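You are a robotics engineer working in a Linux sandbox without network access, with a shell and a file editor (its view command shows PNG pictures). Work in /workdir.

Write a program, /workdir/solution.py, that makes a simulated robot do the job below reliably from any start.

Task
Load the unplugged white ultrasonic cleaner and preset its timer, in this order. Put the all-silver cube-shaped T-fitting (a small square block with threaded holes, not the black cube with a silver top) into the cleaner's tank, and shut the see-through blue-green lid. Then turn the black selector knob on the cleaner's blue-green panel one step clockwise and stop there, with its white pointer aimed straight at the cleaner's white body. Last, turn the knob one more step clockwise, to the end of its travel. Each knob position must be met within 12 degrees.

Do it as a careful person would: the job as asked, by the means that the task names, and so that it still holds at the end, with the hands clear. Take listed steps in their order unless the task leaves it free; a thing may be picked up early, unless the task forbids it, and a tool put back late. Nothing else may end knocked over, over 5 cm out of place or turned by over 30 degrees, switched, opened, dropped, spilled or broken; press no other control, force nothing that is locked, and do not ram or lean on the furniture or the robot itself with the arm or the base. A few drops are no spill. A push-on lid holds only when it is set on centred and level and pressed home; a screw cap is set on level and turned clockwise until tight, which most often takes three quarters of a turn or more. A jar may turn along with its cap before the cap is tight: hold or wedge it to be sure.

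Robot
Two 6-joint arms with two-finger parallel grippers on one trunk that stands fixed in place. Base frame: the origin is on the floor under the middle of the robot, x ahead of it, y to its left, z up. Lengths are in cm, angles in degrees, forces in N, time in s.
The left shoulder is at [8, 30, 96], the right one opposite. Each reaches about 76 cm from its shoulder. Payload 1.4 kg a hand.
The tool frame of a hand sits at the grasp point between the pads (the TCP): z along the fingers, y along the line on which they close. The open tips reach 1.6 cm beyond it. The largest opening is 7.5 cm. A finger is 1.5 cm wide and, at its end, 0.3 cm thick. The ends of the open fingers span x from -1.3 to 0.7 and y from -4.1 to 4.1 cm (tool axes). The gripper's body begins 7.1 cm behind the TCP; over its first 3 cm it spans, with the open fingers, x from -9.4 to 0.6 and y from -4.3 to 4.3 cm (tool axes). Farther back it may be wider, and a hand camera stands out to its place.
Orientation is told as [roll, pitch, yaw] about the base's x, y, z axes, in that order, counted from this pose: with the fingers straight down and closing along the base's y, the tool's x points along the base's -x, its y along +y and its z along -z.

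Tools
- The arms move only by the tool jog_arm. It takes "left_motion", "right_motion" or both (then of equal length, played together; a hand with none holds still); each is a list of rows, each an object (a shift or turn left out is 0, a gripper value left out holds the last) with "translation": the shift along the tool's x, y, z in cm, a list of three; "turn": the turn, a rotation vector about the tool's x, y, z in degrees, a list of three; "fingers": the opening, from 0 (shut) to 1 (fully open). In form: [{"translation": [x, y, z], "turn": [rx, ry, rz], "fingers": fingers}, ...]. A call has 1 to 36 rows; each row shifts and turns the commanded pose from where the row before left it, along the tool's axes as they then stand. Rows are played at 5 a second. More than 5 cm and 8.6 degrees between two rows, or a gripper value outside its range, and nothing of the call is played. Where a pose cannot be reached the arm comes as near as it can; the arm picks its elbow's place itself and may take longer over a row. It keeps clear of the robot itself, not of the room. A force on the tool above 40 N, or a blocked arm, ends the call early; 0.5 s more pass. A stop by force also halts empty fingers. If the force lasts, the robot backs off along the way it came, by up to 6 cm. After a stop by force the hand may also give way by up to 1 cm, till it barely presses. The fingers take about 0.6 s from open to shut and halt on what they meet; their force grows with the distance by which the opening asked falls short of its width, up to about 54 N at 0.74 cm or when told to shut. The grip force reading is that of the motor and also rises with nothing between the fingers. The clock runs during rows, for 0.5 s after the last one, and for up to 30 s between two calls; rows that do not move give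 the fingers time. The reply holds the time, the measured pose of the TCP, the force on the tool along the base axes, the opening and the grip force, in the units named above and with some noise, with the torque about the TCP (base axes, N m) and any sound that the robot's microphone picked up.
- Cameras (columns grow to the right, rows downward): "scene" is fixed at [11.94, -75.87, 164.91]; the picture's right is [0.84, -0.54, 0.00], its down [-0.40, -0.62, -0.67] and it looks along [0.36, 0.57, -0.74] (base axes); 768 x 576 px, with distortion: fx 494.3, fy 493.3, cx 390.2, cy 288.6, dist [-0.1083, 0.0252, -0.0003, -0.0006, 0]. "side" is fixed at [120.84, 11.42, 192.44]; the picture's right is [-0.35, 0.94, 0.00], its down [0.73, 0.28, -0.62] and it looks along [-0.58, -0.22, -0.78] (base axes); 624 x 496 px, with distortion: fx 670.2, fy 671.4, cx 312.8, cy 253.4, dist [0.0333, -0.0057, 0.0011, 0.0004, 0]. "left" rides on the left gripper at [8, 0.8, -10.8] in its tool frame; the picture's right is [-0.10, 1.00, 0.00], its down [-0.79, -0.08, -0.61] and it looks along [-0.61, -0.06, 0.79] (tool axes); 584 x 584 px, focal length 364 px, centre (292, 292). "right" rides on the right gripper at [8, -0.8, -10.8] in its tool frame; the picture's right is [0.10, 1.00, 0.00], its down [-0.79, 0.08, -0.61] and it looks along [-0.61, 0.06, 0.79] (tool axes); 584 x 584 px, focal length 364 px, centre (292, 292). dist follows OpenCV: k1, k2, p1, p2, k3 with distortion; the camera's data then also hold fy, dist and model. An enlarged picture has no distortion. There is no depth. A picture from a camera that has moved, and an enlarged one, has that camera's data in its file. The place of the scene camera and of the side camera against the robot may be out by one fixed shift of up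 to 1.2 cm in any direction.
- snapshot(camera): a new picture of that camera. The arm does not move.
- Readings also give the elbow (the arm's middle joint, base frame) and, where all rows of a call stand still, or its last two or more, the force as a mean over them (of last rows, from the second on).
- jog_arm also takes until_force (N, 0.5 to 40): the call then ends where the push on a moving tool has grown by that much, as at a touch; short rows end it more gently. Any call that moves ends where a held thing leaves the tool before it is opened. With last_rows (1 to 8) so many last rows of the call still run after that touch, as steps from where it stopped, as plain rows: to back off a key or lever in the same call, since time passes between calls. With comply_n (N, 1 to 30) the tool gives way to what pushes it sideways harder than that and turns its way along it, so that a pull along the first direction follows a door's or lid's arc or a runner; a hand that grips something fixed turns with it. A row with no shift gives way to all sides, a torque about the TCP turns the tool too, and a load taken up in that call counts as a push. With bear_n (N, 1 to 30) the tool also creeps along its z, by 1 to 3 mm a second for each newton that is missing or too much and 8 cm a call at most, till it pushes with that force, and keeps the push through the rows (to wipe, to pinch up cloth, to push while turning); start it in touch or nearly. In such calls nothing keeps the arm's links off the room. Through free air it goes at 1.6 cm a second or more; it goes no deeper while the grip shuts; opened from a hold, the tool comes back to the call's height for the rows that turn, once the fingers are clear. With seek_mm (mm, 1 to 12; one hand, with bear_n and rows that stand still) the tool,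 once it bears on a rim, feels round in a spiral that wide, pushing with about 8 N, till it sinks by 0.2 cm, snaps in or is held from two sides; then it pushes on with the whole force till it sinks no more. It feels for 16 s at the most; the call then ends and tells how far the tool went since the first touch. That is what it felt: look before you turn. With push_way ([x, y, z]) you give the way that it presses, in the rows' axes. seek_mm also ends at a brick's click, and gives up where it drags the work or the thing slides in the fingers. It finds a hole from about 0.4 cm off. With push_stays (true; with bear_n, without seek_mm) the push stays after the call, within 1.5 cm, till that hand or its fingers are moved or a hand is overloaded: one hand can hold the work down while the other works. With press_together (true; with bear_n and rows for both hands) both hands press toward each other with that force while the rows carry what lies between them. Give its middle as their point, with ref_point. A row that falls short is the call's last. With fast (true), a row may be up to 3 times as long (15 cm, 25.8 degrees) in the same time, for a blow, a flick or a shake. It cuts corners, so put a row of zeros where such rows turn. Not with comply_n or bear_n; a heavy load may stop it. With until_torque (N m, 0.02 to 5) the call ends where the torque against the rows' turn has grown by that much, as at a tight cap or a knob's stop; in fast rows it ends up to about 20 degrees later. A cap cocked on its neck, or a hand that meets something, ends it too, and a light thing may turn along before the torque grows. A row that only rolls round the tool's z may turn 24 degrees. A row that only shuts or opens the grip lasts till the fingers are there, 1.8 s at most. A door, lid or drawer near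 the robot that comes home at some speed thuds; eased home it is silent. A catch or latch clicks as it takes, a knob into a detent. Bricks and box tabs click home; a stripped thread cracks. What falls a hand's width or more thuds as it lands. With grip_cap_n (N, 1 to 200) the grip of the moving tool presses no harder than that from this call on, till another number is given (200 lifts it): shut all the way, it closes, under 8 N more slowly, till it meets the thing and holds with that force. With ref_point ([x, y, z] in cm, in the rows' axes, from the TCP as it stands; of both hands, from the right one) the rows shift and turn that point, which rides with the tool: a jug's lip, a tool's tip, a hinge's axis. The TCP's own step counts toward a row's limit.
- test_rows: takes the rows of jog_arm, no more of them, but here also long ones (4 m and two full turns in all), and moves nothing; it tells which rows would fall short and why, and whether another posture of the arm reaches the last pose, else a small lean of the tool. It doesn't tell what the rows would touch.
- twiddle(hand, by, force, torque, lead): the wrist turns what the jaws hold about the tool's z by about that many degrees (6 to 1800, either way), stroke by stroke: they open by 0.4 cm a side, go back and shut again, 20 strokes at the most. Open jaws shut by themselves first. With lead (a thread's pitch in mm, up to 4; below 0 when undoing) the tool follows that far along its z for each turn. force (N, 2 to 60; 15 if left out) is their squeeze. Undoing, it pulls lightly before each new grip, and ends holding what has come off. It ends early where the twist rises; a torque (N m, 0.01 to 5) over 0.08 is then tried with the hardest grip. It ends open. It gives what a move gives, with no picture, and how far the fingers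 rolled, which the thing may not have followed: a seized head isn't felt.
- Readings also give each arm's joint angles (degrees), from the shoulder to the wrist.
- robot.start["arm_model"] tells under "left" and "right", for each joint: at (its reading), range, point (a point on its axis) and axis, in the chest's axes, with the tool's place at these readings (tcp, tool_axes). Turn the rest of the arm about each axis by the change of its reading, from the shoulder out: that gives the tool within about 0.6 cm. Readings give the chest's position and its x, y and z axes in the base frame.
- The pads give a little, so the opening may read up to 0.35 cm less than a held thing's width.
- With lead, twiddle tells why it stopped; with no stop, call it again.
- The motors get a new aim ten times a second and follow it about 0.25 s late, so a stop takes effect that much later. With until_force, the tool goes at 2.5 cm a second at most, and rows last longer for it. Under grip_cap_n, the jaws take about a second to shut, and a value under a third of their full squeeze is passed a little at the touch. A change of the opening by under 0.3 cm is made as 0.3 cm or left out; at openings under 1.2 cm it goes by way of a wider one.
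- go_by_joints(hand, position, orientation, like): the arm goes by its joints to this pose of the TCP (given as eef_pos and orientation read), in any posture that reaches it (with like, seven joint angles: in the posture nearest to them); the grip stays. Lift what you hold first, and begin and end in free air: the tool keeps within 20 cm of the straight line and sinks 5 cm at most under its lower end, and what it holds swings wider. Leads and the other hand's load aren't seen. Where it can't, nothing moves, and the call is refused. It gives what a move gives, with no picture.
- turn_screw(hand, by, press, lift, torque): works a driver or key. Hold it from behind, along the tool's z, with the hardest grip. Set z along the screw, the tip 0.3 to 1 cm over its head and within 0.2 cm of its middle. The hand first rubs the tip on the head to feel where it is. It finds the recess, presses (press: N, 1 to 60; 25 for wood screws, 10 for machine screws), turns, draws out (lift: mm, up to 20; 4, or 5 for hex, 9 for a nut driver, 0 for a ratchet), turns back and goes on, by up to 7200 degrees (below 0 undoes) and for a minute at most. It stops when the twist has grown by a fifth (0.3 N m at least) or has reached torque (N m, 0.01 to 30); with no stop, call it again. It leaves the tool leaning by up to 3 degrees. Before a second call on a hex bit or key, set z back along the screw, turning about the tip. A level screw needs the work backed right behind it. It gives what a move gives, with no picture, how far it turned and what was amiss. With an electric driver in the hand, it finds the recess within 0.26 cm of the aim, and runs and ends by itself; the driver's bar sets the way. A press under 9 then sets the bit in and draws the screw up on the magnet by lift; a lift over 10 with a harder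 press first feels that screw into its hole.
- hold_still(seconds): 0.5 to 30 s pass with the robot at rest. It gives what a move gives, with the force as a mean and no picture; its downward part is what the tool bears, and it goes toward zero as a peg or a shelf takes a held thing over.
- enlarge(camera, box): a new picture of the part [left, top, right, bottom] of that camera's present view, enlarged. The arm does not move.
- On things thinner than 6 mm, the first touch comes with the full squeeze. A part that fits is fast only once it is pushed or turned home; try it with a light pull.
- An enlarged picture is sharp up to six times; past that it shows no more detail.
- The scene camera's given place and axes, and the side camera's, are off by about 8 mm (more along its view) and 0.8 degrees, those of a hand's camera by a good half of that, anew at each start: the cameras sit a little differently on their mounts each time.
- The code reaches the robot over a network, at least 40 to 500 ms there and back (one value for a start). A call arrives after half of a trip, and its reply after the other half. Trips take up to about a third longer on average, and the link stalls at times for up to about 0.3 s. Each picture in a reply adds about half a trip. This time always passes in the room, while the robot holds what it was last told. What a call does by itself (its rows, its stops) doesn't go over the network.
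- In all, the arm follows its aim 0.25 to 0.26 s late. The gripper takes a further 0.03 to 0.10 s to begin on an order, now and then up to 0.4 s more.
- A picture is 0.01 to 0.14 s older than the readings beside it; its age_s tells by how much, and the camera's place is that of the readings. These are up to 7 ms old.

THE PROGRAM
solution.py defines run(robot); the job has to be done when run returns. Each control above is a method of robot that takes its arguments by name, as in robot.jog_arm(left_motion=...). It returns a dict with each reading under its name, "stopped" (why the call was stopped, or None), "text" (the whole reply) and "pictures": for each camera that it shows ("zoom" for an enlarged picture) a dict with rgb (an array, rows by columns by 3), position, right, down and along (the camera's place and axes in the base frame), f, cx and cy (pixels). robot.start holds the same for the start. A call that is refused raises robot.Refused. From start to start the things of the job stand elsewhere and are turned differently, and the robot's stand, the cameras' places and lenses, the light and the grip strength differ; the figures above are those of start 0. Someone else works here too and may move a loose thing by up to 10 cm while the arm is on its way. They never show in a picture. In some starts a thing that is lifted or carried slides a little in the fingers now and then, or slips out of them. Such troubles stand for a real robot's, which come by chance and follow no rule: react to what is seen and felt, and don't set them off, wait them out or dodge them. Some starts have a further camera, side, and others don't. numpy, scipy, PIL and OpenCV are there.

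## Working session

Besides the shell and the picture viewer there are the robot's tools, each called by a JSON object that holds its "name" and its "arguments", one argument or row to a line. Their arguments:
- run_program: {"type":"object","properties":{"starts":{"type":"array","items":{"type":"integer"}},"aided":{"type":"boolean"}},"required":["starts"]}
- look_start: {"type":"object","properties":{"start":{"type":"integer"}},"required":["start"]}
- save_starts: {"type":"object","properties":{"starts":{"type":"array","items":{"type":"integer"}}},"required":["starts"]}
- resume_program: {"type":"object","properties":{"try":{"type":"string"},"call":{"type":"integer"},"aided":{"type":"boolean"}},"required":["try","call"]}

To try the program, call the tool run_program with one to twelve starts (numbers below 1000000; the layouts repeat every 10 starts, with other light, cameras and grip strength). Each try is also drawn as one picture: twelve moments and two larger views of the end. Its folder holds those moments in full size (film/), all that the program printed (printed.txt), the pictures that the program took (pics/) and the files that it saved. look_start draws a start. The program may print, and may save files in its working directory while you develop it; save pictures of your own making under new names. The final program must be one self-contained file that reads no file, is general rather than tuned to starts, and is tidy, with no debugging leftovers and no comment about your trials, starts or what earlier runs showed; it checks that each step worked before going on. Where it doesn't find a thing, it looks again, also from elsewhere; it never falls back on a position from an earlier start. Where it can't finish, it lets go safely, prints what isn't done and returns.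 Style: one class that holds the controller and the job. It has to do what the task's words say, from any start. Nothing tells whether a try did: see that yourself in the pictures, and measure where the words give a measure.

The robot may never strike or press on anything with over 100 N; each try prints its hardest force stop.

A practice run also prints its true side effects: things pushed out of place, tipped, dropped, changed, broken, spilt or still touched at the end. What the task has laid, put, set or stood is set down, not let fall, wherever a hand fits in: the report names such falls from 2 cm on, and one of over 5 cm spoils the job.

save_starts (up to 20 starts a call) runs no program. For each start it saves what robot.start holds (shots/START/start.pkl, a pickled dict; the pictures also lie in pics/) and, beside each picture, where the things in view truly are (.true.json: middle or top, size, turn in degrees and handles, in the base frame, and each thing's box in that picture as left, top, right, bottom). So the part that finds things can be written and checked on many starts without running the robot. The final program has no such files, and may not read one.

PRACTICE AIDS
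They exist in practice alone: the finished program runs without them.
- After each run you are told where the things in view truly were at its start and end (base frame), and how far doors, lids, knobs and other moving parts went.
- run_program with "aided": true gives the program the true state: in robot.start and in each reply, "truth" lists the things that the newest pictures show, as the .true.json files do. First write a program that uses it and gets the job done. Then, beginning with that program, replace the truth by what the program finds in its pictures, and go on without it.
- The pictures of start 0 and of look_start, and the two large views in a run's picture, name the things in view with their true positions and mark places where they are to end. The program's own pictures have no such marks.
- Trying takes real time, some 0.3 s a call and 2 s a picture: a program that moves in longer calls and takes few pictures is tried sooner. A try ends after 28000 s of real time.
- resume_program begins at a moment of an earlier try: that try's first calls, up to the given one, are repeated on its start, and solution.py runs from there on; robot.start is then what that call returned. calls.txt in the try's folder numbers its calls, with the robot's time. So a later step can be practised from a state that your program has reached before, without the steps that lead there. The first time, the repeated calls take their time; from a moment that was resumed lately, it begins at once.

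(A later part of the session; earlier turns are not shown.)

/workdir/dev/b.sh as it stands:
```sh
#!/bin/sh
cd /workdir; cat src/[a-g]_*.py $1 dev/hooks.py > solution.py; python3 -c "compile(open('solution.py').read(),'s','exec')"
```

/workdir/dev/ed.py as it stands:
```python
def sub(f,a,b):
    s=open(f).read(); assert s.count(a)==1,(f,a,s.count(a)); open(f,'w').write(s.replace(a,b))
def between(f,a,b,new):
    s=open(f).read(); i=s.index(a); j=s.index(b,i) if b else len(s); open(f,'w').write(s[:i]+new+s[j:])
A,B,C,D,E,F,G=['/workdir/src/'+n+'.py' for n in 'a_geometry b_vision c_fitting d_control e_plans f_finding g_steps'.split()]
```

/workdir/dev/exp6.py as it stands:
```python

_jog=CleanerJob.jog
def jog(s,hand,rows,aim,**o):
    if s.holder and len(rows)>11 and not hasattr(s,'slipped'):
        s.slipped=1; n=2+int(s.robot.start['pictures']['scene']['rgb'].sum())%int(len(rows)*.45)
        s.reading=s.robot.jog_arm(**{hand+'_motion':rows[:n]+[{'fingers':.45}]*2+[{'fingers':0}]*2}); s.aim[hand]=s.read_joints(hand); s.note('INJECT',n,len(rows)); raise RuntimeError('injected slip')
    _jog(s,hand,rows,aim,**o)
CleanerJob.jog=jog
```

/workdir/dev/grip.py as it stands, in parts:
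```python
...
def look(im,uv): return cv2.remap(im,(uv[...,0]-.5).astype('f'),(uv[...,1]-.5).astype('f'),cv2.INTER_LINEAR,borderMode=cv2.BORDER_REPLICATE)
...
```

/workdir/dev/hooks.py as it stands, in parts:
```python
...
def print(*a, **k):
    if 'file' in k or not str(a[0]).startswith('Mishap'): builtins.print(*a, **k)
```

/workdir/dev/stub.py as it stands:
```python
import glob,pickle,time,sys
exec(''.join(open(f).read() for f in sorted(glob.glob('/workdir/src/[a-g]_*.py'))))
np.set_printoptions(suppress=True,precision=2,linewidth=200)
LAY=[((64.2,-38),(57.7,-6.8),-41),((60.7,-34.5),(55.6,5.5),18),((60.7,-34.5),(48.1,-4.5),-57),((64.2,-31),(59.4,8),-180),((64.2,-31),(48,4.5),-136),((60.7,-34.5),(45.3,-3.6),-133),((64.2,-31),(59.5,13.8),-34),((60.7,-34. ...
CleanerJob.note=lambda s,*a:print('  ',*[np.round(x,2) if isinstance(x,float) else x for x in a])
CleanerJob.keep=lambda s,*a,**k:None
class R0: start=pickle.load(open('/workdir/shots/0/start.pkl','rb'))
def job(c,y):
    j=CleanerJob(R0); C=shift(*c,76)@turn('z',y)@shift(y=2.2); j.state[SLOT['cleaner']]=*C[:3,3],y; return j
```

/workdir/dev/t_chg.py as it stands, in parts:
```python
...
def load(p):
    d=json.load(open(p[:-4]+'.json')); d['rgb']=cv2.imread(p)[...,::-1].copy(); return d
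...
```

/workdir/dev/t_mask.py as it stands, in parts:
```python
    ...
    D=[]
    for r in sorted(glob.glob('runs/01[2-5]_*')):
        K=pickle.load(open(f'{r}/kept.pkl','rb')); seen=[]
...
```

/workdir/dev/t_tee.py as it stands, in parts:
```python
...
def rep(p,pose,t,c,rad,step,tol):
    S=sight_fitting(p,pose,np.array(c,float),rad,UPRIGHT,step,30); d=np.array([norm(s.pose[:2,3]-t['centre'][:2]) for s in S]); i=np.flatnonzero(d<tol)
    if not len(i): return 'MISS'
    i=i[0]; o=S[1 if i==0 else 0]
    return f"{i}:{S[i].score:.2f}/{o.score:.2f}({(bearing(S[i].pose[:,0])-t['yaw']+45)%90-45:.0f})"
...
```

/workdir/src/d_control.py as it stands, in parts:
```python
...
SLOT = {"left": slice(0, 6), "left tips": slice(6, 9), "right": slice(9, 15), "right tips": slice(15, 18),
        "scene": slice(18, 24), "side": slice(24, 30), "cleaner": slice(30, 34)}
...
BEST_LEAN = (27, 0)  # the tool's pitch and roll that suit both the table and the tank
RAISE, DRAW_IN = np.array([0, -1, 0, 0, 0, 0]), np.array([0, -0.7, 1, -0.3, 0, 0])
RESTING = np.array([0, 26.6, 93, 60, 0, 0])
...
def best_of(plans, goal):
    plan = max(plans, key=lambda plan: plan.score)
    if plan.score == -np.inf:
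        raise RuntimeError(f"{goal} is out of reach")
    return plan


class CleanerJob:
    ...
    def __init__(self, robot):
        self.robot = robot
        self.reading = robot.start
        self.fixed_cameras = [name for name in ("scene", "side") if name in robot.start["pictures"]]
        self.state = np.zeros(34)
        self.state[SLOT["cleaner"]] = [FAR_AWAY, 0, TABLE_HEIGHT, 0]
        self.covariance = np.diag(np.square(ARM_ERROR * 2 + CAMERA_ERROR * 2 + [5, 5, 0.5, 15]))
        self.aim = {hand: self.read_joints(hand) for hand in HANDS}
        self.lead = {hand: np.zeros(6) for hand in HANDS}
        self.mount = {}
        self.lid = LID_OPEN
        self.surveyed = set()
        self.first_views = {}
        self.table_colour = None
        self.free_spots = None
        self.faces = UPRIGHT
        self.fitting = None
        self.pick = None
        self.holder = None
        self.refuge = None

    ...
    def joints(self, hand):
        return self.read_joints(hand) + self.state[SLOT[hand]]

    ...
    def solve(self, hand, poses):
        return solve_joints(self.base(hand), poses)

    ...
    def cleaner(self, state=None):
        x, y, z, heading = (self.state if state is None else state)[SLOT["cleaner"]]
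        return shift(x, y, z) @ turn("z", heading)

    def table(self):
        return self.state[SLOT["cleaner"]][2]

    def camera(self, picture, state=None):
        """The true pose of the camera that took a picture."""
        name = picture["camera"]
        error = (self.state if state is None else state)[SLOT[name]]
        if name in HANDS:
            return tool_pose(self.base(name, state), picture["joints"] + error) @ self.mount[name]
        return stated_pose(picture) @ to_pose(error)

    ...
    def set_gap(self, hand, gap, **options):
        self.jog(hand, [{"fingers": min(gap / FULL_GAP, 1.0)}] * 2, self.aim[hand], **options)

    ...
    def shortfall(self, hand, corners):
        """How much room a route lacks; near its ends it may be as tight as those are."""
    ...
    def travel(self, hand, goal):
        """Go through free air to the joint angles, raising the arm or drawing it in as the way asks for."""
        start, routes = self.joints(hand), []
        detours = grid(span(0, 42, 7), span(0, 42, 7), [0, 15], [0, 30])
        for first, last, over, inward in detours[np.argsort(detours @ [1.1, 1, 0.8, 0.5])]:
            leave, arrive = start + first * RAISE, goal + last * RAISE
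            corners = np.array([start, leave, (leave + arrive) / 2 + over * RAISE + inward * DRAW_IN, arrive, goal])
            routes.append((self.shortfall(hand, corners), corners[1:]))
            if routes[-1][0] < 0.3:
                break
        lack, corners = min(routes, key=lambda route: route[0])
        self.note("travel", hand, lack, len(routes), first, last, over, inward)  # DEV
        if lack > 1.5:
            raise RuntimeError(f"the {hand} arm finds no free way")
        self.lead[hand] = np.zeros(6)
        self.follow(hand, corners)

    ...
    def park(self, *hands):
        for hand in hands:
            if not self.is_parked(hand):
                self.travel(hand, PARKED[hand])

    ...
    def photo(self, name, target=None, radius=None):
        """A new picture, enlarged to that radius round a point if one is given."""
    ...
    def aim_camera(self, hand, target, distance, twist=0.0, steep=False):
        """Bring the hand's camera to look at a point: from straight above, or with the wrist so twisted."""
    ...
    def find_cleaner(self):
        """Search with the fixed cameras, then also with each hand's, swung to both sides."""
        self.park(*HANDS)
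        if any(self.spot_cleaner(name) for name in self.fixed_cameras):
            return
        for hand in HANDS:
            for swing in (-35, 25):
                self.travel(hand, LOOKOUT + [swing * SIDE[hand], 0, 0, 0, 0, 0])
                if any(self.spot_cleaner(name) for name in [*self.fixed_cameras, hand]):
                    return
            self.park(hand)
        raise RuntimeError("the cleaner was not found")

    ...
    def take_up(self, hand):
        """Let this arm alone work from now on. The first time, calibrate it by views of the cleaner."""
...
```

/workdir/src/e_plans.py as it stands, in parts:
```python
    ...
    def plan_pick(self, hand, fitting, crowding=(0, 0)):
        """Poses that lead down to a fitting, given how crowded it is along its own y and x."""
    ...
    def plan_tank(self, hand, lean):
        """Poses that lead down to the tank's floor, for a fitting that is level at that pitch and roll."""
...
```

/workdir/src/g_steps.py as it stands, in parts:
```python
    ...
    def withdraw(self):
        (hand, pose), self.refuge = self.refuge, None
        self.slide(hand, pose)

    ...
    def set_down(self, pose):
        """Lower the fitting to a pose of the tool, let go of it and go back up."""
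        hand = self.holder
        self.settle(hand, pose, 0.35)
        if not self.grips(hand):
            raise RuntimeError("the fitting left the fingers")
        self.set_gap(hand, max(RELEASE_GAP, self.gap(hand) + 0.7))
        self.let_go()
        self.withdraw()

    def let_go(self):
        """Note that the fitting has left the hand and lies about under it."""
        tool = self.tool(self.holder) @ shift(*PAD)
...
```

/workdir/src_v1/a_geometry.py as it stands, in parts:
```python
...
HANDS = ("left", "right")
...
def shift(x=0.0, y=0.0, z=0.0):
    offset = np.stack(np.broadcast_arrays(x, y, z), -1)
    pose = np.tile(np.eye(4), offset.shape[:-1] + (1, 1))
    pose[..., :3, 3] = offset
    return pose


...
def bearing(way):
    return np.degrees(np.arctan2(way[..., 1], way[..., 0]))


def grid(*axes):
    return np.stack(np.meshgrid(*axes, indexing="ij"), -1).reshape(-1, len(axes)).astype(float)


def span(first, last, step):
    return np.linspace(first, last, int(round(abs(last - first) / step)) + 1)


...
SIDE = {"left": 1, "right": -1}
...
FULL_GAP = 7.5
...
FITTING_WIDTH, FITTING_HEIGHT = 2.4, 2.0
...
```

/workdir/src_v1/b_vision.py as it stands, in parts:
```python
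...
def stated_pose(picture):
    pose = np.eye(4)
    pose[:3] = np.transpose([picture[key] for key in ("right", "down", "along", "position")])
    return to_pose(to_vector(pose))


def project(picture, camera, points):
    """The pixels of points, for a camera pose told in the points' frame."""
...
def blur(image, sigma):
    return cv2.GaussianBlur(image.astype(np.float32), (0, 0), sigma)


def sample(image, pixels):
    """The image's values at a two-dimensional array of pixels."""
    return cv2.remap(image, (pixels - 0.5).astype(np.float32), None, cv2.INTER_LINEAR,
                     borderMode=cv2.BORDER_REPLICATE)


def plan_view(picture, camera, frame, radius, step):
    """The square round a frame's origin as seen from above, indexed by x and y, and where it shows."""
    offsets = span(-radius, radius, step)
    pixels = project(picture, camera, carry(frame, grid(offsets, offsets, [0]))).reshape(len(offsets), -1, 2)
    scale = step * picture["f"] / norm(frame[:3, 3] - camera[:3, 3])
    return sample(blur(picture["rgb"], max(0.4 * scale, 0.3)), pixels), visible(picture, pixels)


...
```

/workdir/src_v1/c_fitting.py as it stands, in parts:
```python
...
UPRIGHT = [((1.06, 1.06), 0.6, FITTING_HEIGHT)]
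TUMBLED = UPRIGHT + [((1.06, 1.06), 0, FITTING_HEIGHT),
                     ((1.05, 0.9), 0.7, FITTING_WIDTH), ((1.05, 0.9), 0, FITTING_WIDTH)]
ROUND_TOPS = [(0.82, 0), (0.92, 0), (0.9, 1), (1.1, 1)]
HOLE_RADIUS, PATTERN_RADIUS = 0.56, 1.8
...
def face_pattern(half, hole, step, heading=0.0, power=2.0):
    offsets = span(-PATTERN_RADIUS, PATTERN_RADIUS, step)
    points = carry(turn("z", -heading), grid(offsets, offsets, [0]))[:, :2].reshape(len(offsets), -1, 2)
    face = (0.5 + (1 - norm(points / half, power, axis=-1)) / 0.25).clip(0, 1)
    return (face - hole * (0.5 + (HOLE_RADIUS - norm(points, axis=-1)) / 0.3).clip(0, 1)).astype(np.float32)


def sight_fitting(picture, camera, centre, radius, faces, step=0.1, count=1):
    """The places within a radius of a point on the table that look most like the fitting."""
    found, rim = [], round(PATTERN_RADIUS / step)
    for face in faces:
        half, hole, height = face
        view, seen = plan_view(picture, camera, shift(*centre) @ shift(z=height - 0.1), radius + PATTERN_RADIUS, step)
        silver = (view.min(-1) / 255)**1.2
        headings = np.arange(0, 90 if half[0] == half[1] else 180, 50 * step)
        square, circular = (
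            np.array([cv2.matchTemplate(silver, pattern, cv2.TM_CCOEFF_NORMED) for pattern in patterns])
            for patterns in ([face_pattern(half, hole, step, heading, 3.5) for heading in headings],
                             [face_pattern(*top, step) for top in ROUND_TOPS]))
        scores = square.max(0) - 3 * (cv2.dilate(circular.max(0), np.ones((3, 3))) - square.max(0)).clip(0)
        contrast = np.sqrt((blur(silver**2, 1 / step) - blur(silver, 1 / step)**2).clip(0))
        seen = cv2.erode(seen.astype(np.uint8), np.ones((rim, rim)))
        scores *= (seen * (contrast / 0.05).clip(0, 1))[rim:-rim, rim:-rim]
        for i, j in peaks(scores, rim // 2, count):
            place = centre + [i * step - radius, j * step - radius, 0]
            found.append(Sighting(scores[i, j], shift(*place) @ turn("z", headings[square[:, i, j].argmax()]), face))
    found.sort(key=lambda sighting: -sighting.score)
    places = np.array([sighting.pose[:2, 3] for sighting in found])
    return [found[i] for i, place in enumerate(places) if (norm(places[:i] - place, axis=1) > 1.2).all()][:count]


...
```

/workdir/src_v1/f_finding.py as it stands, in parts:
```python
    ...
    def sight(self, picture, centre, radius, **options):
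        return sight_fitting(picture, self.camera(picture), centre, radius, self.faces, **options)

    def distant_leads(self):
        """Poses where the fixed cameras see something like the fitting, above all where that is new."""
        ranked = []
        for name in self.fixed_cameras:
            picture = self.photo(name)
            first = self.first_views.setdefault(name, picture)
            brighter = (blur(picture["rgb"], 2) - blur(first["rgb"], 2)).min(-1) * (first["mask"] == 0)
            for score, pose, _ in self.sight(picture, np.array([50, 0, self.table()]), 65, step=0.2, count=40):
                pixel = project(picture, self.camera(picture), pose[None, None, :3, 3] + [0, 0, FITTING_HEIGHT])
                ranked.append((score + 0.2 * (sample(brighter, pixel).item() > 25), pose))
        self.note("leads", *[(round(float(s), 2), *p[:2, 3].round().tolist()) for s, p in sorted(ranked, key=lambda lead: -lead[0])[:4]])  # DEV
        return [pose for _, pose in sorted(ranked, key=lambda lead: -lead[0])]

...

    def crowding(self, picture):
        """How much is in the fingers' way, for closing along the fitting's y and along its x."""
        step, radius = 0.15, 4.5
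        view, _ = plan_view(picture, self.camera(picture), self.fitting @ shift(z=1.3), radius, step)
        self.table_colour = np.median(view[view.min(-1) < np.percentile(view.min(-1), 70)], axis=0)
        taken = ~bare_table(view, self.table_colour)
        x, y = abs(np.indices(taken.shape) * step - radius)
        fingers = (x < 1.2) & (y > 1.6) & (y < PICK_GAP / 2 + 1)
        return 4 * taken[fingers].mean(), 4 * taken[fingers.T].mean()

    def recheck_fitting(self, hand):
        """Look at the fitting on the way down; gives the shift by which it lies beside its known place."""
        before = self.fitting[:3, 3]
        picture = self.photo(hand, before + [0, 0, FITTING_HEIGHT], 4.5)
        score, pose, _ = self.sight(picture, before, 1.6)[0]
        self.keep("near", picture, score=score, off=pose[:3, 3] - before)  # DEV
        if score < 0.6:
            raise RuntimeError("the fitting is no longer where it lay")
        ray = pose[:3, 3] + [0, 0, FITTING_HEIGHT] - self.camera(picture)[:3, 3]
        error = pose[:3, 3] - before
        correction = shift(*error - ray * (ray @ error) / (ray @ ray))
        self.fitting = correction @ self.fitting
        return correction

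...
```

```bash
cd /workdir; ls runs/*/kept.pkl; du -sh runs; sed -i "s#glob.glob('runs/01\[2-5\]_\*')):#glob.glob('runs/01[2-5]_*')):\n        if not os.path.exists(f'{r}/kept.pkl'): continue#; s/Pool(4)/Pool(2)/" dev/t_mask.py; time python3 dev/t_mask.py
```

```text
runs/005_start2/kept.pkl
runs/006_start2/kept.pkl
runs/007_start2/kept.pkl
runs/008_start2/kept.pkl
runs/009_start2/kept.pkl
runs/010_start10/kept.pkl
runs/010_start11/kept.pkl
runs/010_start13/kept.pkl
runs/010_start14/kept.pkl
runs/010_start15/kept.pkl
runs/010_start16/kept.pkl
runs/010_start17/kept.pkl
runs/010_start18/kept.pkl
runs/010_start19/kept.pkl
runs/011_start16/kept.pkl
runs/011_start2/kept.pkl
runs/012_start14/kept.pkl
runs/012_start16/kept.pkl
runs/013_start10/kept.pkl
runs/013_start11/kept.pkl
runs/013_start12/kept.pkl
runs/013_start13/kept.pkl
runs/013_start15/kept.pkl
runs/013_start17/kept.pkl
runs/013_start18/kept.pkl
runs/013_start19/kept.pkl
runs/015_start20/kept.pkl
runs/015_start23/kept.pkl
runs/015_start24/kept.pkl
runs/015_start25/kept.pkl
runs/015_start27/kept.pkl
runs/015_start28/kept.pkl
3.1G	runs
137 37 4.12.0
0 upright f0 [0.66 0.71 0.73 0.74 0.75 0.82 0.88 0.88] tumbled [0.83 0.86 0.89 0.9  0.9 ]
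    false 0 [0.72 0.72 0.69 0.64 0.63 0.62 0.61 0.6 ]
    false 1 [0.82 0.81 0.78 0.77 0.76 0.75 0.75 0.74]
    false 2 [0.75 0.71 0.7  0.68 0.63 0.63 0.61 0.6 ]
    false 3 [0.86 0.83 0.83 0.82 0.81 0.81 0.8  0.79]
1.8 upright f0 [0.79 0.81 0.82 0.83 0.87 0.88 0.89 0.89] tumbled [0.81 0.85 0.88 0.88 0.89]
    false 0 [0.67 0.66 0.64 0.64 0.62 0.62 0.62 0.61]
    false 1 [0.83 0.78 0.77 0.75 0.73 0.71 0.71 0.69]
    false 2 [0.73 0.71 0.67 0.65 0.64 0.63 0.63 0.62]
    false 3 [0.86 0.84 0.82 0.82 0.82 0.8  0.79 0.79]
1.6 upright f0 [0.81 0.83 0.83 0.86 0.86 0.87 0.88 0.88] tumbled [0.78 0.82 0.86 0.87 0.89]
    false 0 [0.67 0.64 0.63 0.61 0.59 0.58 0.58 0.57]
    false 1 [0.77 0.75 0.74 0.71 0.71 0.7  0.69 0.67]
    false 2 [0.68 0.67 0.67 0.65 0.64 0.63 0.61 0.61]
    false 3 [0.84 0.84 0.82 0.81 0.79 0.77 0.77 0.76]
real	0m39.807s
user	1m14.732s
sys	0m1.243s
```

```bash
cd /workdir; ls shots | tr '\n' ' '; cat dev/t_tee.py; ls shots/0 shots/0/pics; python3 -c "
import json;print([t for t in json.load(open('shots/0/pics/000_scene.true.json')) if 'tee' in t['name']])"
```

```text
0 1 10 11 12 13 14 15 16 17 18 19 2 3 4 5 6 7 8 9 exec(open('dev/stub.py').read())
def rep(p,pose,t,c,rad,step,tol):
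    S=sight_fitting(p,pose,np.array(c,float),rad,UPRIGHT,step,30); d=np.array([norm(s.pose[:2,3]-t['centre'][:2]) for s in S]); i=np.flatnonzero(d<tol)
    if not len(i): return 'MISS'
    i=i[0]; o=S[1 if i==0 else 0]
    return f"{i}:{S[i].score:.2f}/{o.score:.2f}({(bearing(S[i].pose[:,0])-t['yaw']+45)%90-45:.0f})"
for c in ('scene','side'):
    o=[]
    for n in range(20):
        p=pickle.load(open(f'shots/{n}/start.pkl','rb'))['pictures'][c]; t0=time.time()
        o.append(rep(p,stated_pose(p),dict(centre=LAY[n%10][0],yaw=-127),[50,0,76],65,.2,2.6))
    print(c,*o,time.time()-t0)
for r in sorted(glob.glob('runs/010_*'))+['runs/008_start2']:
    K=pickle.load(open(r+'/kept.pkl','rb')); o=[]
    for kind,cam in (('whole','scene'),('whole','side'),('tee','scene'),('tee','side'),('whole','right'),('tee','right'),('near','right')):
        k=[k for k in K if k['kind']==kind and k['picture']['camera']==cam][0]; t=k['truth']['tee fitting']
        o.append(rep(k['picture'],k['pose'],t,*(([50,0,76],65,.2) if kind=='whole' else ([*t['centre'][:2],76],12,.1)),2.6))
    print(r[-2:],*o)
shots/0:
pics
start.pkl

shots/0/pics:
000_left.json
000_left.png
000_left.true.json
000_right.json
000_right.png
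000_right.true.json
000_scene.json
000_scene.png
000_scene.true.json
000_side.json
000_side.png
000_side.true.jsonTraceback (most recent call last):
  File "<string>", line 2, in <module>
    import json;print([t for t in json.load(open('shots/0/pics/000_scene.true.json')) if 'tee' in t['name']])
                                                                                                  ~^^^^^^^^
TypeError: string indices must be integers, not 'str'
```

```bash
cd /workdir; cat > dev/t_tee2.py <<'EOF'
exec(open('dev/t_tee.py').read().split("for c in")[0])
mt=cv2.matchTemplate; R=float(sys.argv[1]); cv2.setNumThreads(1)
def mm(a,b,c):
    o=np.linspace(-1.8,1.8,len(b)); return np.nan_to_num(mt(a,b,c,mask=(np.hypot(*np.meshgrid(o,o))<R).astype(np.float32)),posinf=0,neginf=0)
if R: cv2.matchTemplate=mm
for c in ('scene','side'):
    o=[]
    for n in range(20):
        p=pickle.load(open(f'shots/{n}/start.pkl','rb'))['pictures'][c]; t0=time.time()
        o.append(rep(p,stated_pose(p),dict(centre=LAY[n%10][0],yaw=-127),[50,0,76],65,.2,2.6).split('(')[0].replace('0.','.'))
    print(R,c,*o,time.time()-t0)
o=[]
for r in sorted(glob.glob('runs/010_*'))+['runs/008_start2']:
    K=pickle.load(open(r+'/kept.pkl','rb'))
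    k=[k for k in K if k['kind']=='whole' and k['picture']['camera']=='right'][0]; t=k['truth']['tee fitting']
    o.append(rep(k['picture'],k['pose'],t,[*t['centre'][:2],76],12,.1,2.6).replace('0.','.'))
print(R,'hand',*o)
EOF
python3 dev/t_tee2.py 0 > /tmp/a & python3 dev/t_tee2.py 1.65 > /tmp/b; wait; cat /tmp/a /tmp/b
```

```text
0.0 scene 0:.90/.73 0:.95/.76 MISS 0:.95/.86 0:.96/.65 0:.95/.71 0:.97/.72 0:.89/.76 12:.61/.80 0:.97/.79 0:.94/.74 0:.85/.72 0:.94/.77 0:.94/.84 0:.93/.71 MISS 0:.90/.72 0:.88/.79 0:.94/.87 0:.91/.75 0.15955686569213867
0.0 side 0:.94/.75 0:.92/.70 0:.87/.73 0:.92/.72 0:.92/.72 0:.87/.73 0:.95/.78 0:.96/.80 0:.92/.71 0:.90/.73 0:.87/.78 0:.94/.72 0:.94/.77 MISS 0:.88/.72 0:.95/.80 0:.96/.71 0:.95/.81 0:.94/.74 0:.96/.81 0.21731925010681152
0.0 hand 0:.86/.54(2) 0:.91/.69(2) 0:.92/.67(2) 0:.89/.59(2) 0:.86/.48(2) 0:.95/.74(2) 0:.90/.77(-3) 0:.95/.63(-3) 0:.94/.72(2) 0:.86/.69(2)
1.65 scene 0:.88/.69 0:.95/.76 MISS 0:.94/.84 0:.94/.74 0:.94/.70 0:.96/.79 0:.87/.73 MISS 0:.97/.78 0:.92/.81 0:.82/.72 0:.92/.76 0:.93/.87 0:.92/.66 MISS 0:.87/.77 0:.87/.70 0:.93/.92 0:.89/.84 0.7979927062988281
1.65 side 0:.93/.77 0:.90/.73 0:.87/.72 0:.90/.81 0:.89/.78 0:.83/.68 0:.93/.83 0:.95/.79 0:.91/.69 0:.88/.67 1:.83/.89 0:.93/.72 0:.93/.67 MISS 0:.84/.80 0:.94/.84 0:.95/.77 0:.95/.81 0:.93/.80 0:.95/.88 0.8523166179656982
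1.65 hand 0:.87/.57(2) 0:.89/.62(2) 0:.91/.53(2) 0:.88/.46(2) 0:.86/.47(2) 0:.95/.63(2) 0:.90/.70(-3) 0:.95/.56(-3) 0:.94/.66(2) 0:.83/.63(2)
```

```bash
cd /workdir; cat > /tmp/e.py <<'EOF'
exec(open('dev/ed.py').read())
between(C,'def sight_fitting','        scores = square.max(0)','''def sight_fitting(picture, camera, centre, radius, faces, step=0.1, count=1, surround=1.65):
    """The places within a radius of a point on the table that look most like the fitting."""
    found, rim = [], round(PATTERN_RADIUS / step)
    mask = (step * norm(np.indices([2 * rim + 1] * 2) - rim, axis=0) < surround).astype(np.float32)

    def match(image, patterns):
        scores = [cv2.matchTemplate(image, pattern, cv2.TM_CCOEFF_NORMED, mask=mask) for pattern in patterns]
        return np.nan_to_num(scores).clip(-1, 1)

    for face in faces:
        half, hole, height = face
        view, seen = plan_view(picture, camera, shift(*centre) @ shift(z=height - 0.1), radius + PATTERN_RADIUS, step)
        silver = (view.min(-1) / 255)**1.2
        headings = np.arange(0, 90 if half[0] == half[1] else 180, 50 * step)
        square = match(silver, [face_pattern(half, hole, step, heading, 3.5) for heading in headings])
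        circular = match(silver, [face_pattern(*top, step) for top in ROUND_TOPS])
''')
between(F,'    def distant_leads','    def crowding','''    def rating(self, sighting):
        """A sighting counts for more where the fitting has lain or something bright has newly come.

        It counts for less if it is of a tumbled fitting, because other silver parts look much like that.
        """
        place = sighting.pose[:3, 3]
        top = place + np.array([[[0, 0, FITTING_HEIGHT]]])
        new = max(sample(brighter, project(picture, self.camera(picture), top)).item()
                  for picture, brighter in self.changes.values())
        known = any(norm(place - other) < 2.2 for other in self.known_places)
        return sighting.score + 0.2 * np.clip(new / 60 + known, 0, 1) - (0.05 if sighting.face in UPRIGHT else 0.15)

    def distant_leads(self):
        """Poses where the fixed cameras see something like the fitting, the likeliest first."""
        self.park(*HANDS)
        sightings = []
        for name in self.fixed_cameras:
            picture = self.photo(name)
            first = self.first_views.setdefault(name, picture)
            brighter = (blur(picture["rgb"], 2.5) - blur(first["rgb"], 2.5)).min(-1)
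            brighter[(picture["mask"] | first["mask"]) > 0] = 0
            self.changes[name] = picture, cv2.dilate(brighter, np.ones((9, 9)))
            sightings += self.sight(picture, np.array([50, 0, self.table()]), 65, step=0.2, count=40, surround=3)
        sightings.sort(key=self.rating, reverse=True)
        self.note("leads", *[(round(float(self.rating(s)), 2), *s.pose[:2, 3].round().tolist()) for s in sightings[:4]])  # DEV
        return [sighting.pose for sighting in sightings]

    def leads(self):
        """Round by round, poses on the table that are worth a close look for the fitting."""
        yield self.distant_leads()
        if self.fitting is not None:
            yield [self.fitting]
        for _ in range(3):
            yield self.distant_leads()
        near = (self.cleaner() if self.fitting is None else self.fitting)[:2, 3]
        sweep = grid(span(40, 68, 14), span(-42, 42, 14))
        for place in sweep[np.argsort(norm(sweep - near, axis=1))]:
            yield [shift(*place, self.table())]

    def close_looks(self, hand, place):
        """Sightings of the fitting round a place, each with the enlarged picture that bears it out."""
        self.take_up(hand)
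        self.set_gap(hand, FULL_GAP)
        self.aim_camera(hand, place, 24, steep=True)
        rough = self.sight(self.photo(hand), np.append(place[:2], self.table()), 12, count=8)
        for _, pose, _ in sorted(rough, key=self.rating, reverse=True)[:3]:
            picture = self.photo(hand, pose[:3, 3] + [0, 0, FITTING_HEIGHT], 6)
            sighting = self.sight(picture, pose[:3, 3], 1)[0]
            self.keep("tee", picture, score=sighting.score, rating=self.rating(sighting), at=sighting.pose[:3, 3], face=TUMBLED.index(sighting.face), yaw=bearing(sighting.pose[:, 0]))  # DEV
            if min(sighting.score, self.rating(sighting)) > 0.75:
                yield sighting, picture

    def find_fitting(self, favour):
        """Find the fitting and plan its pick, with the hand that suits best after each one's favour."""
        searched = []
        for leads in self.leads():
            for lead in leads:
                place = lead[:3, 3]
                score, hand = max((self.plan_pick(hand, lead).score + favour[hand], hand) for hand in HANDS)
                if score > -np.inf and all(norm(place - other) > 4 for other in searched):
                    break
            else:
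                continue
            searched.append(place)
            looks = list(self.close_looks(hand, place))
            if looks:
                (_, self.fitting, face), picture = max(looks, key=lambda look: self.rating(look[0]))
                self.faces, self.known_places = [face], [self.fitting[:3, 3]]
                return best_of([self.plan_pick(hand, self.fitting, self.crowding(picture))], "the fitting")
        self.faces = TUMBLED
        raise RuntimeError("the fitting was not found")

''')
sub(F,'self.faces, self.known_places = [face], [self.fitting[:3, 3]]','self.faces = [face]\n                self.known_places.append(self.fitting[:3, 3])')
sub(D,'        self.first_views = {}\n','        self.first_views = {}\n        self.changes = {}\n        self.known_places = []\n')
sub(G,'''        self.let_go()
        self.withdraw()

    def let_go''','''        self.let_go()
        self.known_places.append(self.fitting[:3, 3])
        self.withdraw()

    def let_go''')
EOF
python3 /tmp/e.py
cat > dev/t_near.py <<'EOF'
exec(open('dev/stub.py').read())
import os
for r in sorted(glob.glob('runs/01[2-5]_*')):
    if not os.path.exists(f'{r}/kept.pkl'): continue
    K=pickle.load(open(f'{r}/kept.pkl','rb')); o=[]; T=[]
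    for i,k in enumerate(K):
        if k['kind']=='tee':
            T=T+[k] if K[i-1]['kind']=='tee' else [k]
            b=max(T[-3:],key=lambda k:k['score']); at=np.array(b['at']); F=TUMBLED[b['face']]
        if k['kind']=='near':
            s=sight_fitting(k['picture'],k['pose'],at,1.6,[F])[0]; t=k['truth']['tee fitting']
            o.append(f"{k['score']:.2f}>{s.score:.2f}@{norm(at[:2]-t['centre'][:2]):.1f}f{TUMBLED.index(F)}"+(f" d{norm(s.pose[:3,3]-at-k['off']):.1f}" if K[i-1]['kind']!='near' else '')+';')
    print(r[-2:],*o)
EOF
python3 dev/t_near.py; sed -n 195,203p runs/015_start25/log.txt | cut -c1-260
```

```text
14 0.82>0.75@0.3f0 d0.0; 0.76>0.65@0.3f0;
16 0.86>0.82@0.4f0 d0.0; 0.78>0.76@0.4f0; 0.90>0.86@0.4f0 d0.0; 0.88>0.79@0.4f0;
10 0.22>0.13@3.0f0 d0.0; 0.84>0.78@0.1f0 d0.1; 0.79>0.72@0.1f0;
11 0.83>0.78@0.2f0 d0.0; 0.78>0.71@0.2f0;
12 0.14>0.19@3.0f0 d2.2; 0.91>0.88@0.3f0 d0.0; 0.86>0.81@0.3f0;
13 0.87>0.83@0.4f0 d0.0; 0.83>0.75@0.4f0; 0.92>0.90@0.4f0 d0.0; 0.82>0.73@0.4f0;
15 0.25>0.15@2.8f0 d0.1; 0.82>0.77@0.1f0 d0.0; 0.71>0.67@0.1f0;
17 0.88>0.84@0.4f0 d0.0; 0.83>0.76@0.4f0;
18 0.89>0.86@0.2f0 d0.0; 0.84>0.80@0.2f0; 0.92>0.89@0.4f0 d0.0; 0.81>0.73@0.4f0;
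19 0.15>0.19@2.9f0 d0.4; 0.93>0.90@0.4f0 d0.0; 0.88>0.85@0.4f0;
20 0.83>0.78@0.3f0 d0.0; 0.76>0.70@0.3f0;
23 0.85>0.79@0.3f0 d0.0; 0.69>0.59@0.3f0; 0.79>0.73@0.1f3 d0.0; 0.62>0.59@0.1f3; 0.76>0.70@0.1f3 d0.0; 0.62>0.53@0.1f3;
24 0.88>0.84@0.4f0 d0.0; 0.79>0.70@0.4f0; 0.79>0.78@11.2f3 d0.1; 0.61>0.59@11.2f3;
25 0.84>0.80@0.5f0 d0.0; 0.81>0.75@0.5f0; 0.86>0.83@0.4f3 d0.0; 0.74>0.69@0.4f3;
27 0.85>0.81@0.3f0 d0.0; 0.78>0.69@0.3f0; 0.85>0.81@0.2f0 d0.0; 0.79>0.72@0.2f0; 0.82>0.81@7.8f3 d0.0; 0.76>0.77@7.8f3;
28 0.86>0.81@0.3f0 d0.0; 0.82>0.77@0.3f0; 0.91>0.89@0.4f0 d0.0; 0.84>0.80@0.4f0; 0.90>0.87@0.4f0 d0.0; 0.85>0.76@0.4f0;
#78 enlarge {'camera': 'right', 'box': [178, 157, 392, 370]}
   keep 21 last right {}
#79 jog_arm {'right_motion': 2, 'grip_cap_n': 200} 126.6 [48.78, -17.07, 78.26] F [0.1, -0.6, 1.4] M [0.03, 0.08, -0.03] gap 1.95 54.4 None []
   TRUTH tee fitting [[49.3, -17.3, 77.4], 163.0, 78, None]
#80 jog_arm {'right_motion': 6} 128.7 [48.24, -17.23, 81.74] F [-0.5, -0.1, -2.3] M [0.09, -0.04, 0.04] gap 1.95 55.3 None []
   TRUTH tee fitting [[48.7, -17.4, 80.7], 163.0, 79, None]
     lag right [ 0.3  -0.18 -1.17  0.82 -0.27  0.26] step [ 0.   -0.76 -1.45  2.21  0.    0.  ] q [  8.9   58.62  56.23  68.52  15.73 -23.64]
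   plan_tank right 0.77 1.27 [90. 10. 15.] -2.0 -1.5
   travel right 3.46 196 42.0 42.0 15.0 30.0
```

```bash
cd /workdir; python3 - <<'EOF'
exec(open('dev/ed.py').read())
sub(F,'if score < 0.6:','if score < 0.42:')
exec(open('dev/stub.py').read())
K=pickle.load(open('runs/015_start25/kept.pkl','rb'))
j=job((0,0),0); j.state=K[21]['state']; j.reading=dict(j.reading,right_finger_gap=1.95)
start=np.array([8.9,58.62,56.23,68.52,15.73,-23.64])+j.state[SLOT['right']]
goal=j.solve('right',j.plan_tank('right',(-10,12.5)).poses[0]); print(goal)
t0=time.time()
for aside in (0,-10,-20,10,20):
  for back in (0,15):
    R=[]
    for first,last,over,inward in grid(span(0, 42, 7), span(0, 42, 7), [0, 15], [0, 30]):
        leave, arrive = start + first * RAISE+[aside,0,0,0,0,0]+back*DRAW_IN, goal + last * RAISE
        corners = np.array([start, leave, (leave + arrive) / 2 + over * RAISE + inward * DRAW_IN, arrive, goal])
        R.append((j.shortfall('right',corners).round(2),first,last,over,inward))
    print(aside,back,np.array(min(R)),time.time()-t0)
EOF
```

```text
   plan_tank right 0.77 1.27 [90. 10. 15.] -2.0 -1.5
[ 30.85  35.55  72.12  55.2   -5.49 -74.29]
0 0 [ 3.09 42.    0.    0.    0.  ] 1.133934497833252
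0 15 [ 3.28 14.    0.    0.   30.  ] 2.268601894378662
-10 0 [ 0. 21. 14. 15.  0.] 3.317600965499878
-10 15 [ 0.4 14.  42.  15.  30. ] 4.349475145339966
-20 0 [ 0.  7. 14. 15.  0.] 5.3394105434417725
-20 15 [ 0.  0.  7. 15. 30.] 6.2187323570251465
10 0 [ 3.56 42.    0.    0.    0.  ] 6.961805582046509
10 15 [ 3.59 35.    0.    0.    0.  ] 7.687145948410034
20 0 [ 3.96 42.    0.    0.    0.  ] 8.401906490325928
20 15 [ 4.38 42.    0.    0.    0.  ] 9.646637201309204
```

```bash
cd /workdir; python3 - <<'EOF'
exec(open('dev/ed.py').read())
sub(D,'''        """Go through free air to the joint angles, raising the arm or drawing it in as the way asks for."""
        start, routes = self.joints(hand), []
        detours = grid(span(0, 42, 7), span(0, 42, 7), [0, 15], [0, 30])
        for first, last, over, inward in detours[np.argsort(detours @ [1.1, 1, 0.8, 0.5])]:
            leave, arrive = start + first * RAISE, goal + last * RAISE
''','''        """Go through free air to the joint angles; on the way the arm may rise, draw in or swerve."""
        start, routes = self.joints(hand), []
        detours = grid(span(0, 42, 7), span(0, 42, 7), [0, 15], [0, 30], [0, -15, 15], [0, -15, 15])
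        for first, last, over, inward, out, back in detours[np.argsort(abs(detours) @ [1.1, 1, 0.8, 0.5, 8, 8])]:
            leave, arrive = start + first * RAISE + out * SWERVE, goal + last * RAISE + back * SWERVE
''')
sub(D,'len(routes), first, last, over, inward)','len(routes), first, last, over, inward, out, back)')
sub(D,'RAISE, DRAW_IN = np.array([0, -1, 0, 0, 0, 0]), np.array([0, -0.7, 1, -0.3, 0, 0])','SWERVE, RAISE, DRAW_IN = np.array([[1, 0, 0, 0, 0, 0], [0, -1, 0, 0, 0, 0], [0, -0.7, 1, -0.3, 0, 0]])')
sub(D,'LOOKOUT + [swing * SIDE[hand], 0, 0, 0, 0, 0]','LOOKOUT + swing * SIDE[hand] * SWERVE')
EOF
dev/b.sh dev/exp6.py; rm -rf runs/00[2-7]_*/pics runs/00[2-7]_*/film; df -h /workdir | tail -1
```

```text
/dev/vda        252G  4.7G   77G   6% /
```

{"name": "run_program", "arguments": {
  "starts": [20,24,25,27],
  "aided": true
}}

```text
start 20: the program ran to its end; ended at 207 s after 127 calls; force stops 0; side effects: none; picture: runs/016_start20/film.png
truly, at the start (base frame, cm): tee fitting middle [64.2, -38.0, 77.0], turned -127.0 degrees; ultrasonic cleaner middle [57.7, -6.8, 81.4], turned -41.0 degrees; cleaner lid middle [65.0, 1.4, 93.7], turned to 105.0 degrees (shut 0.0, open 105.0); cleaner timer dial middle [50.3, -9.3, 81.9], turned to -50.0 degrees (shut -50.0, open 50.0); zip bag middle [37.3, -52.3, 76.4], turned -135.0 degrees; zip bag middle [39.5, -50.8, 76.5], turned -135.0 degrees; zip bag middle [43.5, -49.4, 76.6], turned -135.0 degrees; zip bag middle [40.7, -46.6, 76.6], turned -136.0 degrees; zip bag middle [42.2, -50.5, 77.0], turned -139.0 degrees; zip bag middle [45.3, -44.7, 76.4], turned -135.0 degrees; foil pouch middle [49.0, -66.0, 76.9], turned -136.0 degrees; fitting collar middle [51.2,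 -50.7, 77.6], turned 175.0 degrees; wide compression fitting middle [51.2, -50.7, 77.1], turned 175.0 degrees; foil pouch middle [52.6, -59.3, 77.0], turned -135.0 degrees; fitting collar middle [52.7, -48.4, 77.6], turned 30.0 degrees; fitting collar middle [46.7, -38.6, 77.6], turned -135.0 degrees
truly, at the end (base frame, cm): tee fitting middle [60.7, -3.5, 82.0], turned -141.0 degrees; ultrasonic cleaner middle [57.7, -6.8, 81.4], turned -41.0 degrees; cleaner lid middle [59.1, -5.2, 87.3], turned to -0.0 degrees (shut 0.0, open 105.0); cleaner timer dial middle [50.3, -9.3, 81.9], turned to 50.0 degrees (shut -50.0, open 50.0); fitting collar middle [46.7, -38.6, 77.6], turned -135.0 degrees; zip bag middle [40.7, -46.6, 76.6], turned -136.0 degrees; barbed fitting middle [46.7, -38.6, 77.1], turned -135.0 degrees; fitting collar middle [48.1, -36.1, 77.4], turned -63.0 degrees; zip bag middle [42.2, -50.5, 77.0], turned -139.0 degrees; zip bag middle [45.3, -44.7, 76.4], turned -135.0 degrees; zip bag middle [39.5, -50.8, 76.5], turned -135.0 degrees; fitting collar middle [49.8, -37.9, 77.4], turned -35.0 degrees; hose fitting middle [48.1, -36.1, 76.9], turned -63.0 degrees; fitting collar middle [50.0, -34.0, 77.4], turned -61.0 degrees; zip bag middle [43.5, -49.4, 76.6], turned -135.0 degrees; hose fitting middle [49.8, -37.9, 76.9], turned -35.0 degrees
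truly, parts that move: cleaner lid turns from 0 (shut) to 105 (open) degrees: 105 at the start, -0 to 105 on the way, -0 at the end; cleaner timer dial turns from -50 (shut) to 50 (open) degrees: -50 at the start, -50 to 50 on the way, 50 at the end; cleaner start button slides from 0 (shut) to 2 (open) mm: -0 at the start, -0 to -0 on the way, -0 at the end; elbow fitting swivel turns from 0 (shut) to 360 (open) degrees: -0 at the start, -0 to -0 on the way, -0 at the end; elbow fitting swivel turns from 0 (shut) to 360 (open) degrees: -0 at the start, -0 to -0 on the way, -0 at the end; elbow fitting swivel turns from 0 (shut) to 360 (open) degrees: -0 at the start, -0 to -0 on the way, -0 at the end; angled fitting swivel turns from 0 (shut) to 360 (open) degrees: 0 at the start, 0 to 0 on the way, 0 at the end; angled fitting swivel turns from 0 (shut) to 360 (open) degrees: 0 at the start, 0 to 0 on the way, 0 at the end
The fitting is in the tank, the lid is shut and the timer is set.

start 24: the program ran to its end; ended at 202 s after 123 calls; force stops 0; side effects: none; picture: runs/016_start24/film.png
truly, at the start (base frame, cm): tee fitting middle [64.2, -31.0, 77.0], turned -127.0 degrees; ultrasonic cleaner middle [48.0, 4.5, 81.4], turned -136.0 degrees; cleaner lid middle [55.6, -3.4, 93.7], turned to 105.0 degrees (shut 0.0, open 105.0); cleaner timer dial middle [46.1, 12.1, 81.9], turned to -50.0 degrees (shut -50.0, open 50.0); fitting collar middle [46.7, -31.6, 77.6], turned -135.0 degrees; barbed fitting middle [46.7, -31.6, 77.1], turned -135.0 degrees; fitting collar middle [48.1, -29.0, 77.4], turned -63.0 degrees; hose fitting middle [48.1, -29.0, 76.9], turned -63.0 degrees; zip bag middle [45.3, -37.7, 76.4], turned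 -135.0 degrees; zip bag middle [40.7, -39.5, 76.6], turned -136.0 degrees; fitting collar middle [49.8, -30.8, 77.4], turned -35.0 degrees; fitting collar middle [50.0, -27.0, 77.4], turned -61.0 degrees; hose fitting middle [49.8, -30.8, 76.9], turned -35.0 degrees; zip bag middle [42.2, -43.5, 77.0], turned -139.0 degrees; hose fitting middle [50.0, -27.0, 76.9], turned -61.0 degrees; fitting collar middle [51.6, -28.7, 77.4], turned -33.0 degrees
truly, at the end (base frame, cm): tee fitting middle [51.4, 4.3, 82.2], turned -125.0 degrees; ultrasonic cleaner middle [48.0, 4.5, 81.4], turned -136.0 degrees; cleaner lid middle [49.5, 3.0, 87.3], turned to -0.0 degrees (shut 0.0, open 105.0); cleaner timer dial middle [46.1, 12.1, 81.9], turned to 49.7 degrees (shut -50.0, open 50.0); zip bag middle [40.7, -39.5, 76.6], turned -136.0 degrees; zip bag middle [39.5, -43.7, 76.5], turned -135.0 degrees; zip bag middle [42.2, -43.5, 77.0], turned -139.0 degrees; zip bag middle [37.3, -45.2, 76.4], turned -135.0 degrees; zip bag middle [43.5, -42.3, 76.6], turned -135.0 degrees; zip bag middle [45.3, -37.7, 76.4], turned -135.0 degrees; fitting collar middle [46.7, -31.6, 77.6], turned -135.0 degrees; fitting collar middle [48.1, -29.0, 77.4], turned -63.0 degrees; fitting collar middle [49.8, -30.8, 77.4], turned -35.0 degrees; fitting collar middle [51.2, -43.6, 77.6], turned 175.0 degrees; hose fitting middle [49.8, -30.8, 76.9], turned -35.0 degrees; fitting collar middle [52.7, -41.4, 77.6], turned 30.0 degrees
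truly, parts that move: cleaner lid turns from 0 (shut) to 105 (open) degrees: 105 at the start, -0 to 105 on the way, -0 at the end; cleaner timer dial turns from -50 (shut) to 50 (open) degrees: -50 at the start, -50 to 50 on the way, 49.7 at the end; cleaner start button slides from 0 (shut) to 2 (open) mm: -0 at the start, -0 to -0 on the way, -0 at the end; elbow fitting swivel turns from 0 (shut) to 360 (open) degrees: -0 at the start, -0 to -0 on the way, -0 at the end; elbow fitting swivel turns from 0 (shut) to 360 (open) degrees: -0 at the start, -0 to -0 on the way, -0 at the end; elbow fitting swivel turns from 0 (shut) to 360 (open) degrees: -0 at the start, -0 to -0 on the way, -0 at the end; elbow fitting swivel turns from 0 (shut) to 360 (open) degrees: -0 at the start, -0 to -0 on the way, -0 at the end; angled fitting swivel turns from 0 (shut) to 360 (open) degrees: 0 at the start, 0 to 0 on the way, 0 at the end
The fitting is in the tank, the lid is shut and the timer is set.

start 25: the program ran to its end; ended at 1520 s after 720 calls; force stops 0; side effects: none; picture: runs/016_start25/film.png
truly, at the start (base frame, cm): tee fitting middle [60.7, -34.5, 77.0], turned -127.0 degrees; ultrasonic cleaner middle [45.3, -3.6, 81.4], turned -133.0 degrees; cleaner lid middle [53.4, -11.0, 93.7], turned to 105.0 degrees (shut 0.0, open 105.0); cleaner timer dial middle [43.1, 4.0, 81.9], turned to -50.0 degrees (shut -50.0, open 50.0); zip bag middle [33.8, -48.7, 76.4], turned -135.0 degrees; zip bag middle [35.9, -47.3, 76.5], turned -135.0 degrees; zip bag middle [40.0, -45.9, 76.6], turned -135.0 degrees; zip bag middle [37.1, -43.0, 76.6], turned -136.0 degrees; zip bag middle [38.7, -47.0, 77.0], turned -139.0 degrees;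 foil pouch middle [45.5, -62.5, 76.9], turned -136.0 degrees; zip bag middle [41.8, -41.2, 76.4], turned -135.0 degrees; foil pouch middle [49.1, -55.8, 77.0], turned -135.0 degrees; fitting collar middle [47.7, -47.1, 77.6], turned 175.0 degrees; wide compression fitting middle [47.7, -47.1, 77.1], turned 175.0 degrees; foil pouch middle [51.0, -63.1, 77.0], turned -136.0 degrees; foil pouch middle [54.3, -55.0, 78.1], turned -134.0 degrees
truly, at the end (base frame, cm): tee fitting middle [76.7, -6.5, 77.2], turned 51.0 degrees; ultrasonic cleaner middle [45.3, -3.6, 81.4], turned -133.0 degrees; cleaner lid middle [53.4, -11.0, 93.7], turned to 105.0 degrees (shut 0.0, open 105.0); cleaner timer dial middle [43.1, 4.0, 81.9], turned to -50.0 degrees (shut -50.0, open 50.0); fitting collar middle [43.1, -35.1, 77.6], turned -135.0 degrees; zip bag middle [38.7, -47.0, 77.0], turned -139.0 degrees; zip bag middle [37.1, -43.0, 76.6], turned -136.0 degrees; barbed fitting middle [43.1, -35.1, 77.1], turned -135.0 degrees; fitting collar middle [44.6, -32.5, 77.4], turned -63.0 degrees; zip bag middle [41.8, -41.2, 76.4], turned -135.0 degrees; fitting collar middle [46.2, -34.3, 77.4], turned -35.0 degrees; zip bag middle [35.9, -47.3, 76.5], turned -135.0 degrees; zip bag middle [40.0, -45.9, 76.6], turned -135.0 degrees; hose fitting middle [44.6, -32.5, 76.9], turned -63.0 degrees; hose fitting middle [46.2, -34.3, 76.9], turned -35.0 degrees; fitting collar middle [46.5, -30.5, 77.4], turned -61.0 degrees
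truly, parts that move: cleaner lid turns from 0 (shut) to 105 (open) degrees: 105 at the start, 105 to 105 on the way, 105 at the end; cleaner timer dial turns from -50 (shut) to 50 (open) degrees: -50 at the start, -50 to -50 on the way, -50 at the end; cleaner start button slides from 0 (shut) to 2 (open) mm: -0 at the start, -0 to -0 on the way, -0 at the end; elbow fitting swivel turns from 0 (shut) to 360 (open) degrees: -0 at the start, -0 to -0 on the way, -0 at the end; elbow fitting swivel turns from 0 (shut) to 360 (open) degrees: -0 at the start, -0 to -0 on the way, -0 at the end; elbow fitting swivel turns from 0 (shut) to 360 (open) degrees: -0 at the start, -0 to -0 on the way, -0 at the end; angled fitting swivel turns from 0 (shut) to 360 (open) degrees: 0 at the start, 0 to 0 on the way, 0 at the end; angled fitting swivel turns from 0 (shut) to 360 (open) degrees: 0 at the start, 0 to 0 on the way, 0 at the end
Not done: putting the fitting into the tank, shutting the lid, turning the knob one step, turning the knob to its end

start 27: the program ran to its end; ended at 227 s after 125 calls; force stops 0; side effects: extender was pushed out of place; picture: runs/016_start27/film.png
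truly, at the start (base frame, cm): tee fitting middle [60.7, -34.5, 77.0], turned -127.0 degrees; ultrasonic cleaner middle [53.2, -1.1, 81.4], turned -111.0 degrees; cleaner lid middle [63.4, -5.1, 93.7], turned to 105.0 degrees (shut 0.0, open 105.0); cleaner timer dial middle [48.3, 5.1, 81.9], turned to -50.0 degrees (shut -50.0, open 50.0); zip bag middle [33.8, -48.7, 76.4], turned -135.0 degrees; zip bag middle [35.9, -47.3, 76.5], turned -135.0 degrees; zip bag middle [40.0, -45.9, 76.6], turned -135.0 degrees; zip bag middle [38.7, -47.0, 77.0], turned -139.0 degrees; zip bag middle [37.1, -43.0, 76.6], turned -136.0 degrees; foil pouch middle [45.5, -62.5, 76.9], turned -136.0 degrees; zip bag middle [41.8, -41.2, 76.4], turned -135.0 degrees; fitting collar middle [47.7, -47.1, 77.6], turned 175.0 degrees; foil pouch middle [49.1, -55.8, 77.0], turned -135.0 degrees; wide compression fitting middle [47.7, -47.1, 77.1], turned 175.0 degrees; fitting collar middle [49.2, -44.9, 77.6], turned 30.0 degrees; foil pouch middle [51.0, -63.1, 77.0], turned -136.0 degrees
truly, at the end (base frame, cm): tee fitting middle [57.3, -2.4, 82.0], turned -100.0 degrees; ultrasonic cleaner middle [53.2, -1.0, 81.4], turned -111.0 degrees; cleaner lid middle [55.2, -1.8, 87.3], turned to -0.0 degrees (shut 0.0, open 105.0); cleaner timer dial middle [48.3, 5.2, 81.9], turned to 50.0 degrees (shut -50.0, open 50.0); fitting collar middle [43.1, -35.1, 77.6], turned -135.0 degrees; zip bag middle [37.1, -43.0, 76.6], turned -136.0 degrees; zip bag middle [38.7, -47.0, 77.0], turned -139.0 degrees; barbed fitting middle [43.1, -35.1, 77.1], turned -135.0 degrees; zip bag middle [41.8, -41.2, 76.4], turned -135.0 degrees; fitting collar middle [44.6, -32.5, 77.4], turned -63.0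 degrees; zip bag middle [35.9, -47.3, 76.5], turned -135.0 degrees; fitting collar middle [46.2, -34.3, 77.4], turned -35.0 degrees; zip bag middle [40.0, -45.9, 76.6], turned -135.0 degrees; hose fitting middle [44.6, -32.5, 76.9], turned -63.0 degrees; hose fitting middle [46.2, -34.3, 76.9], turned -35.0 degrees; fitting collar middle [46.5, -30.5, 77.4], turned -61.0 degrees
truly, parts that move: cleaner lid turns from 0 (shut) to 105 (open) degrees: 105 at the start, -0 to 105 on the way, -0 at the end; cleaner timer dial turns from -50 (shut) to 50 (open) degrees: -50 at the start, -50 to 50 on the way, 50 at the end; cleaner start button slides from 0 (shut) to 2 (open) mm: -0 at the start, -0 to -0 on the way, -0 at the end; elbow fitting swivel turns from 0 (shut) to 360 (open) degrees: -0 at the start, -0 to -0 on the way, -0 at the end; elbow fitting swivel turns from 0 (shut) to 360 (open) degrees: -0 at the start, -0 to -0 on the way, -0 at the end; elbow fitting swivel turns from 0 (shut) to 360 (open) degrees: -0 at the start, -0 to -0 on the way, -0 at the end; angled fitting swivel turns from 0 (shut) to 360 (open) degrees: 0 at the start, 0 to 0 on the way, 0 at the end; angled fitting swivel turns from 0 (shut) to 360 (open) degrees: 0 at the start, 0 to 0 on the way, 0 at the end
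The fitting is in the tank, the lid is shut and the timer is set.
```

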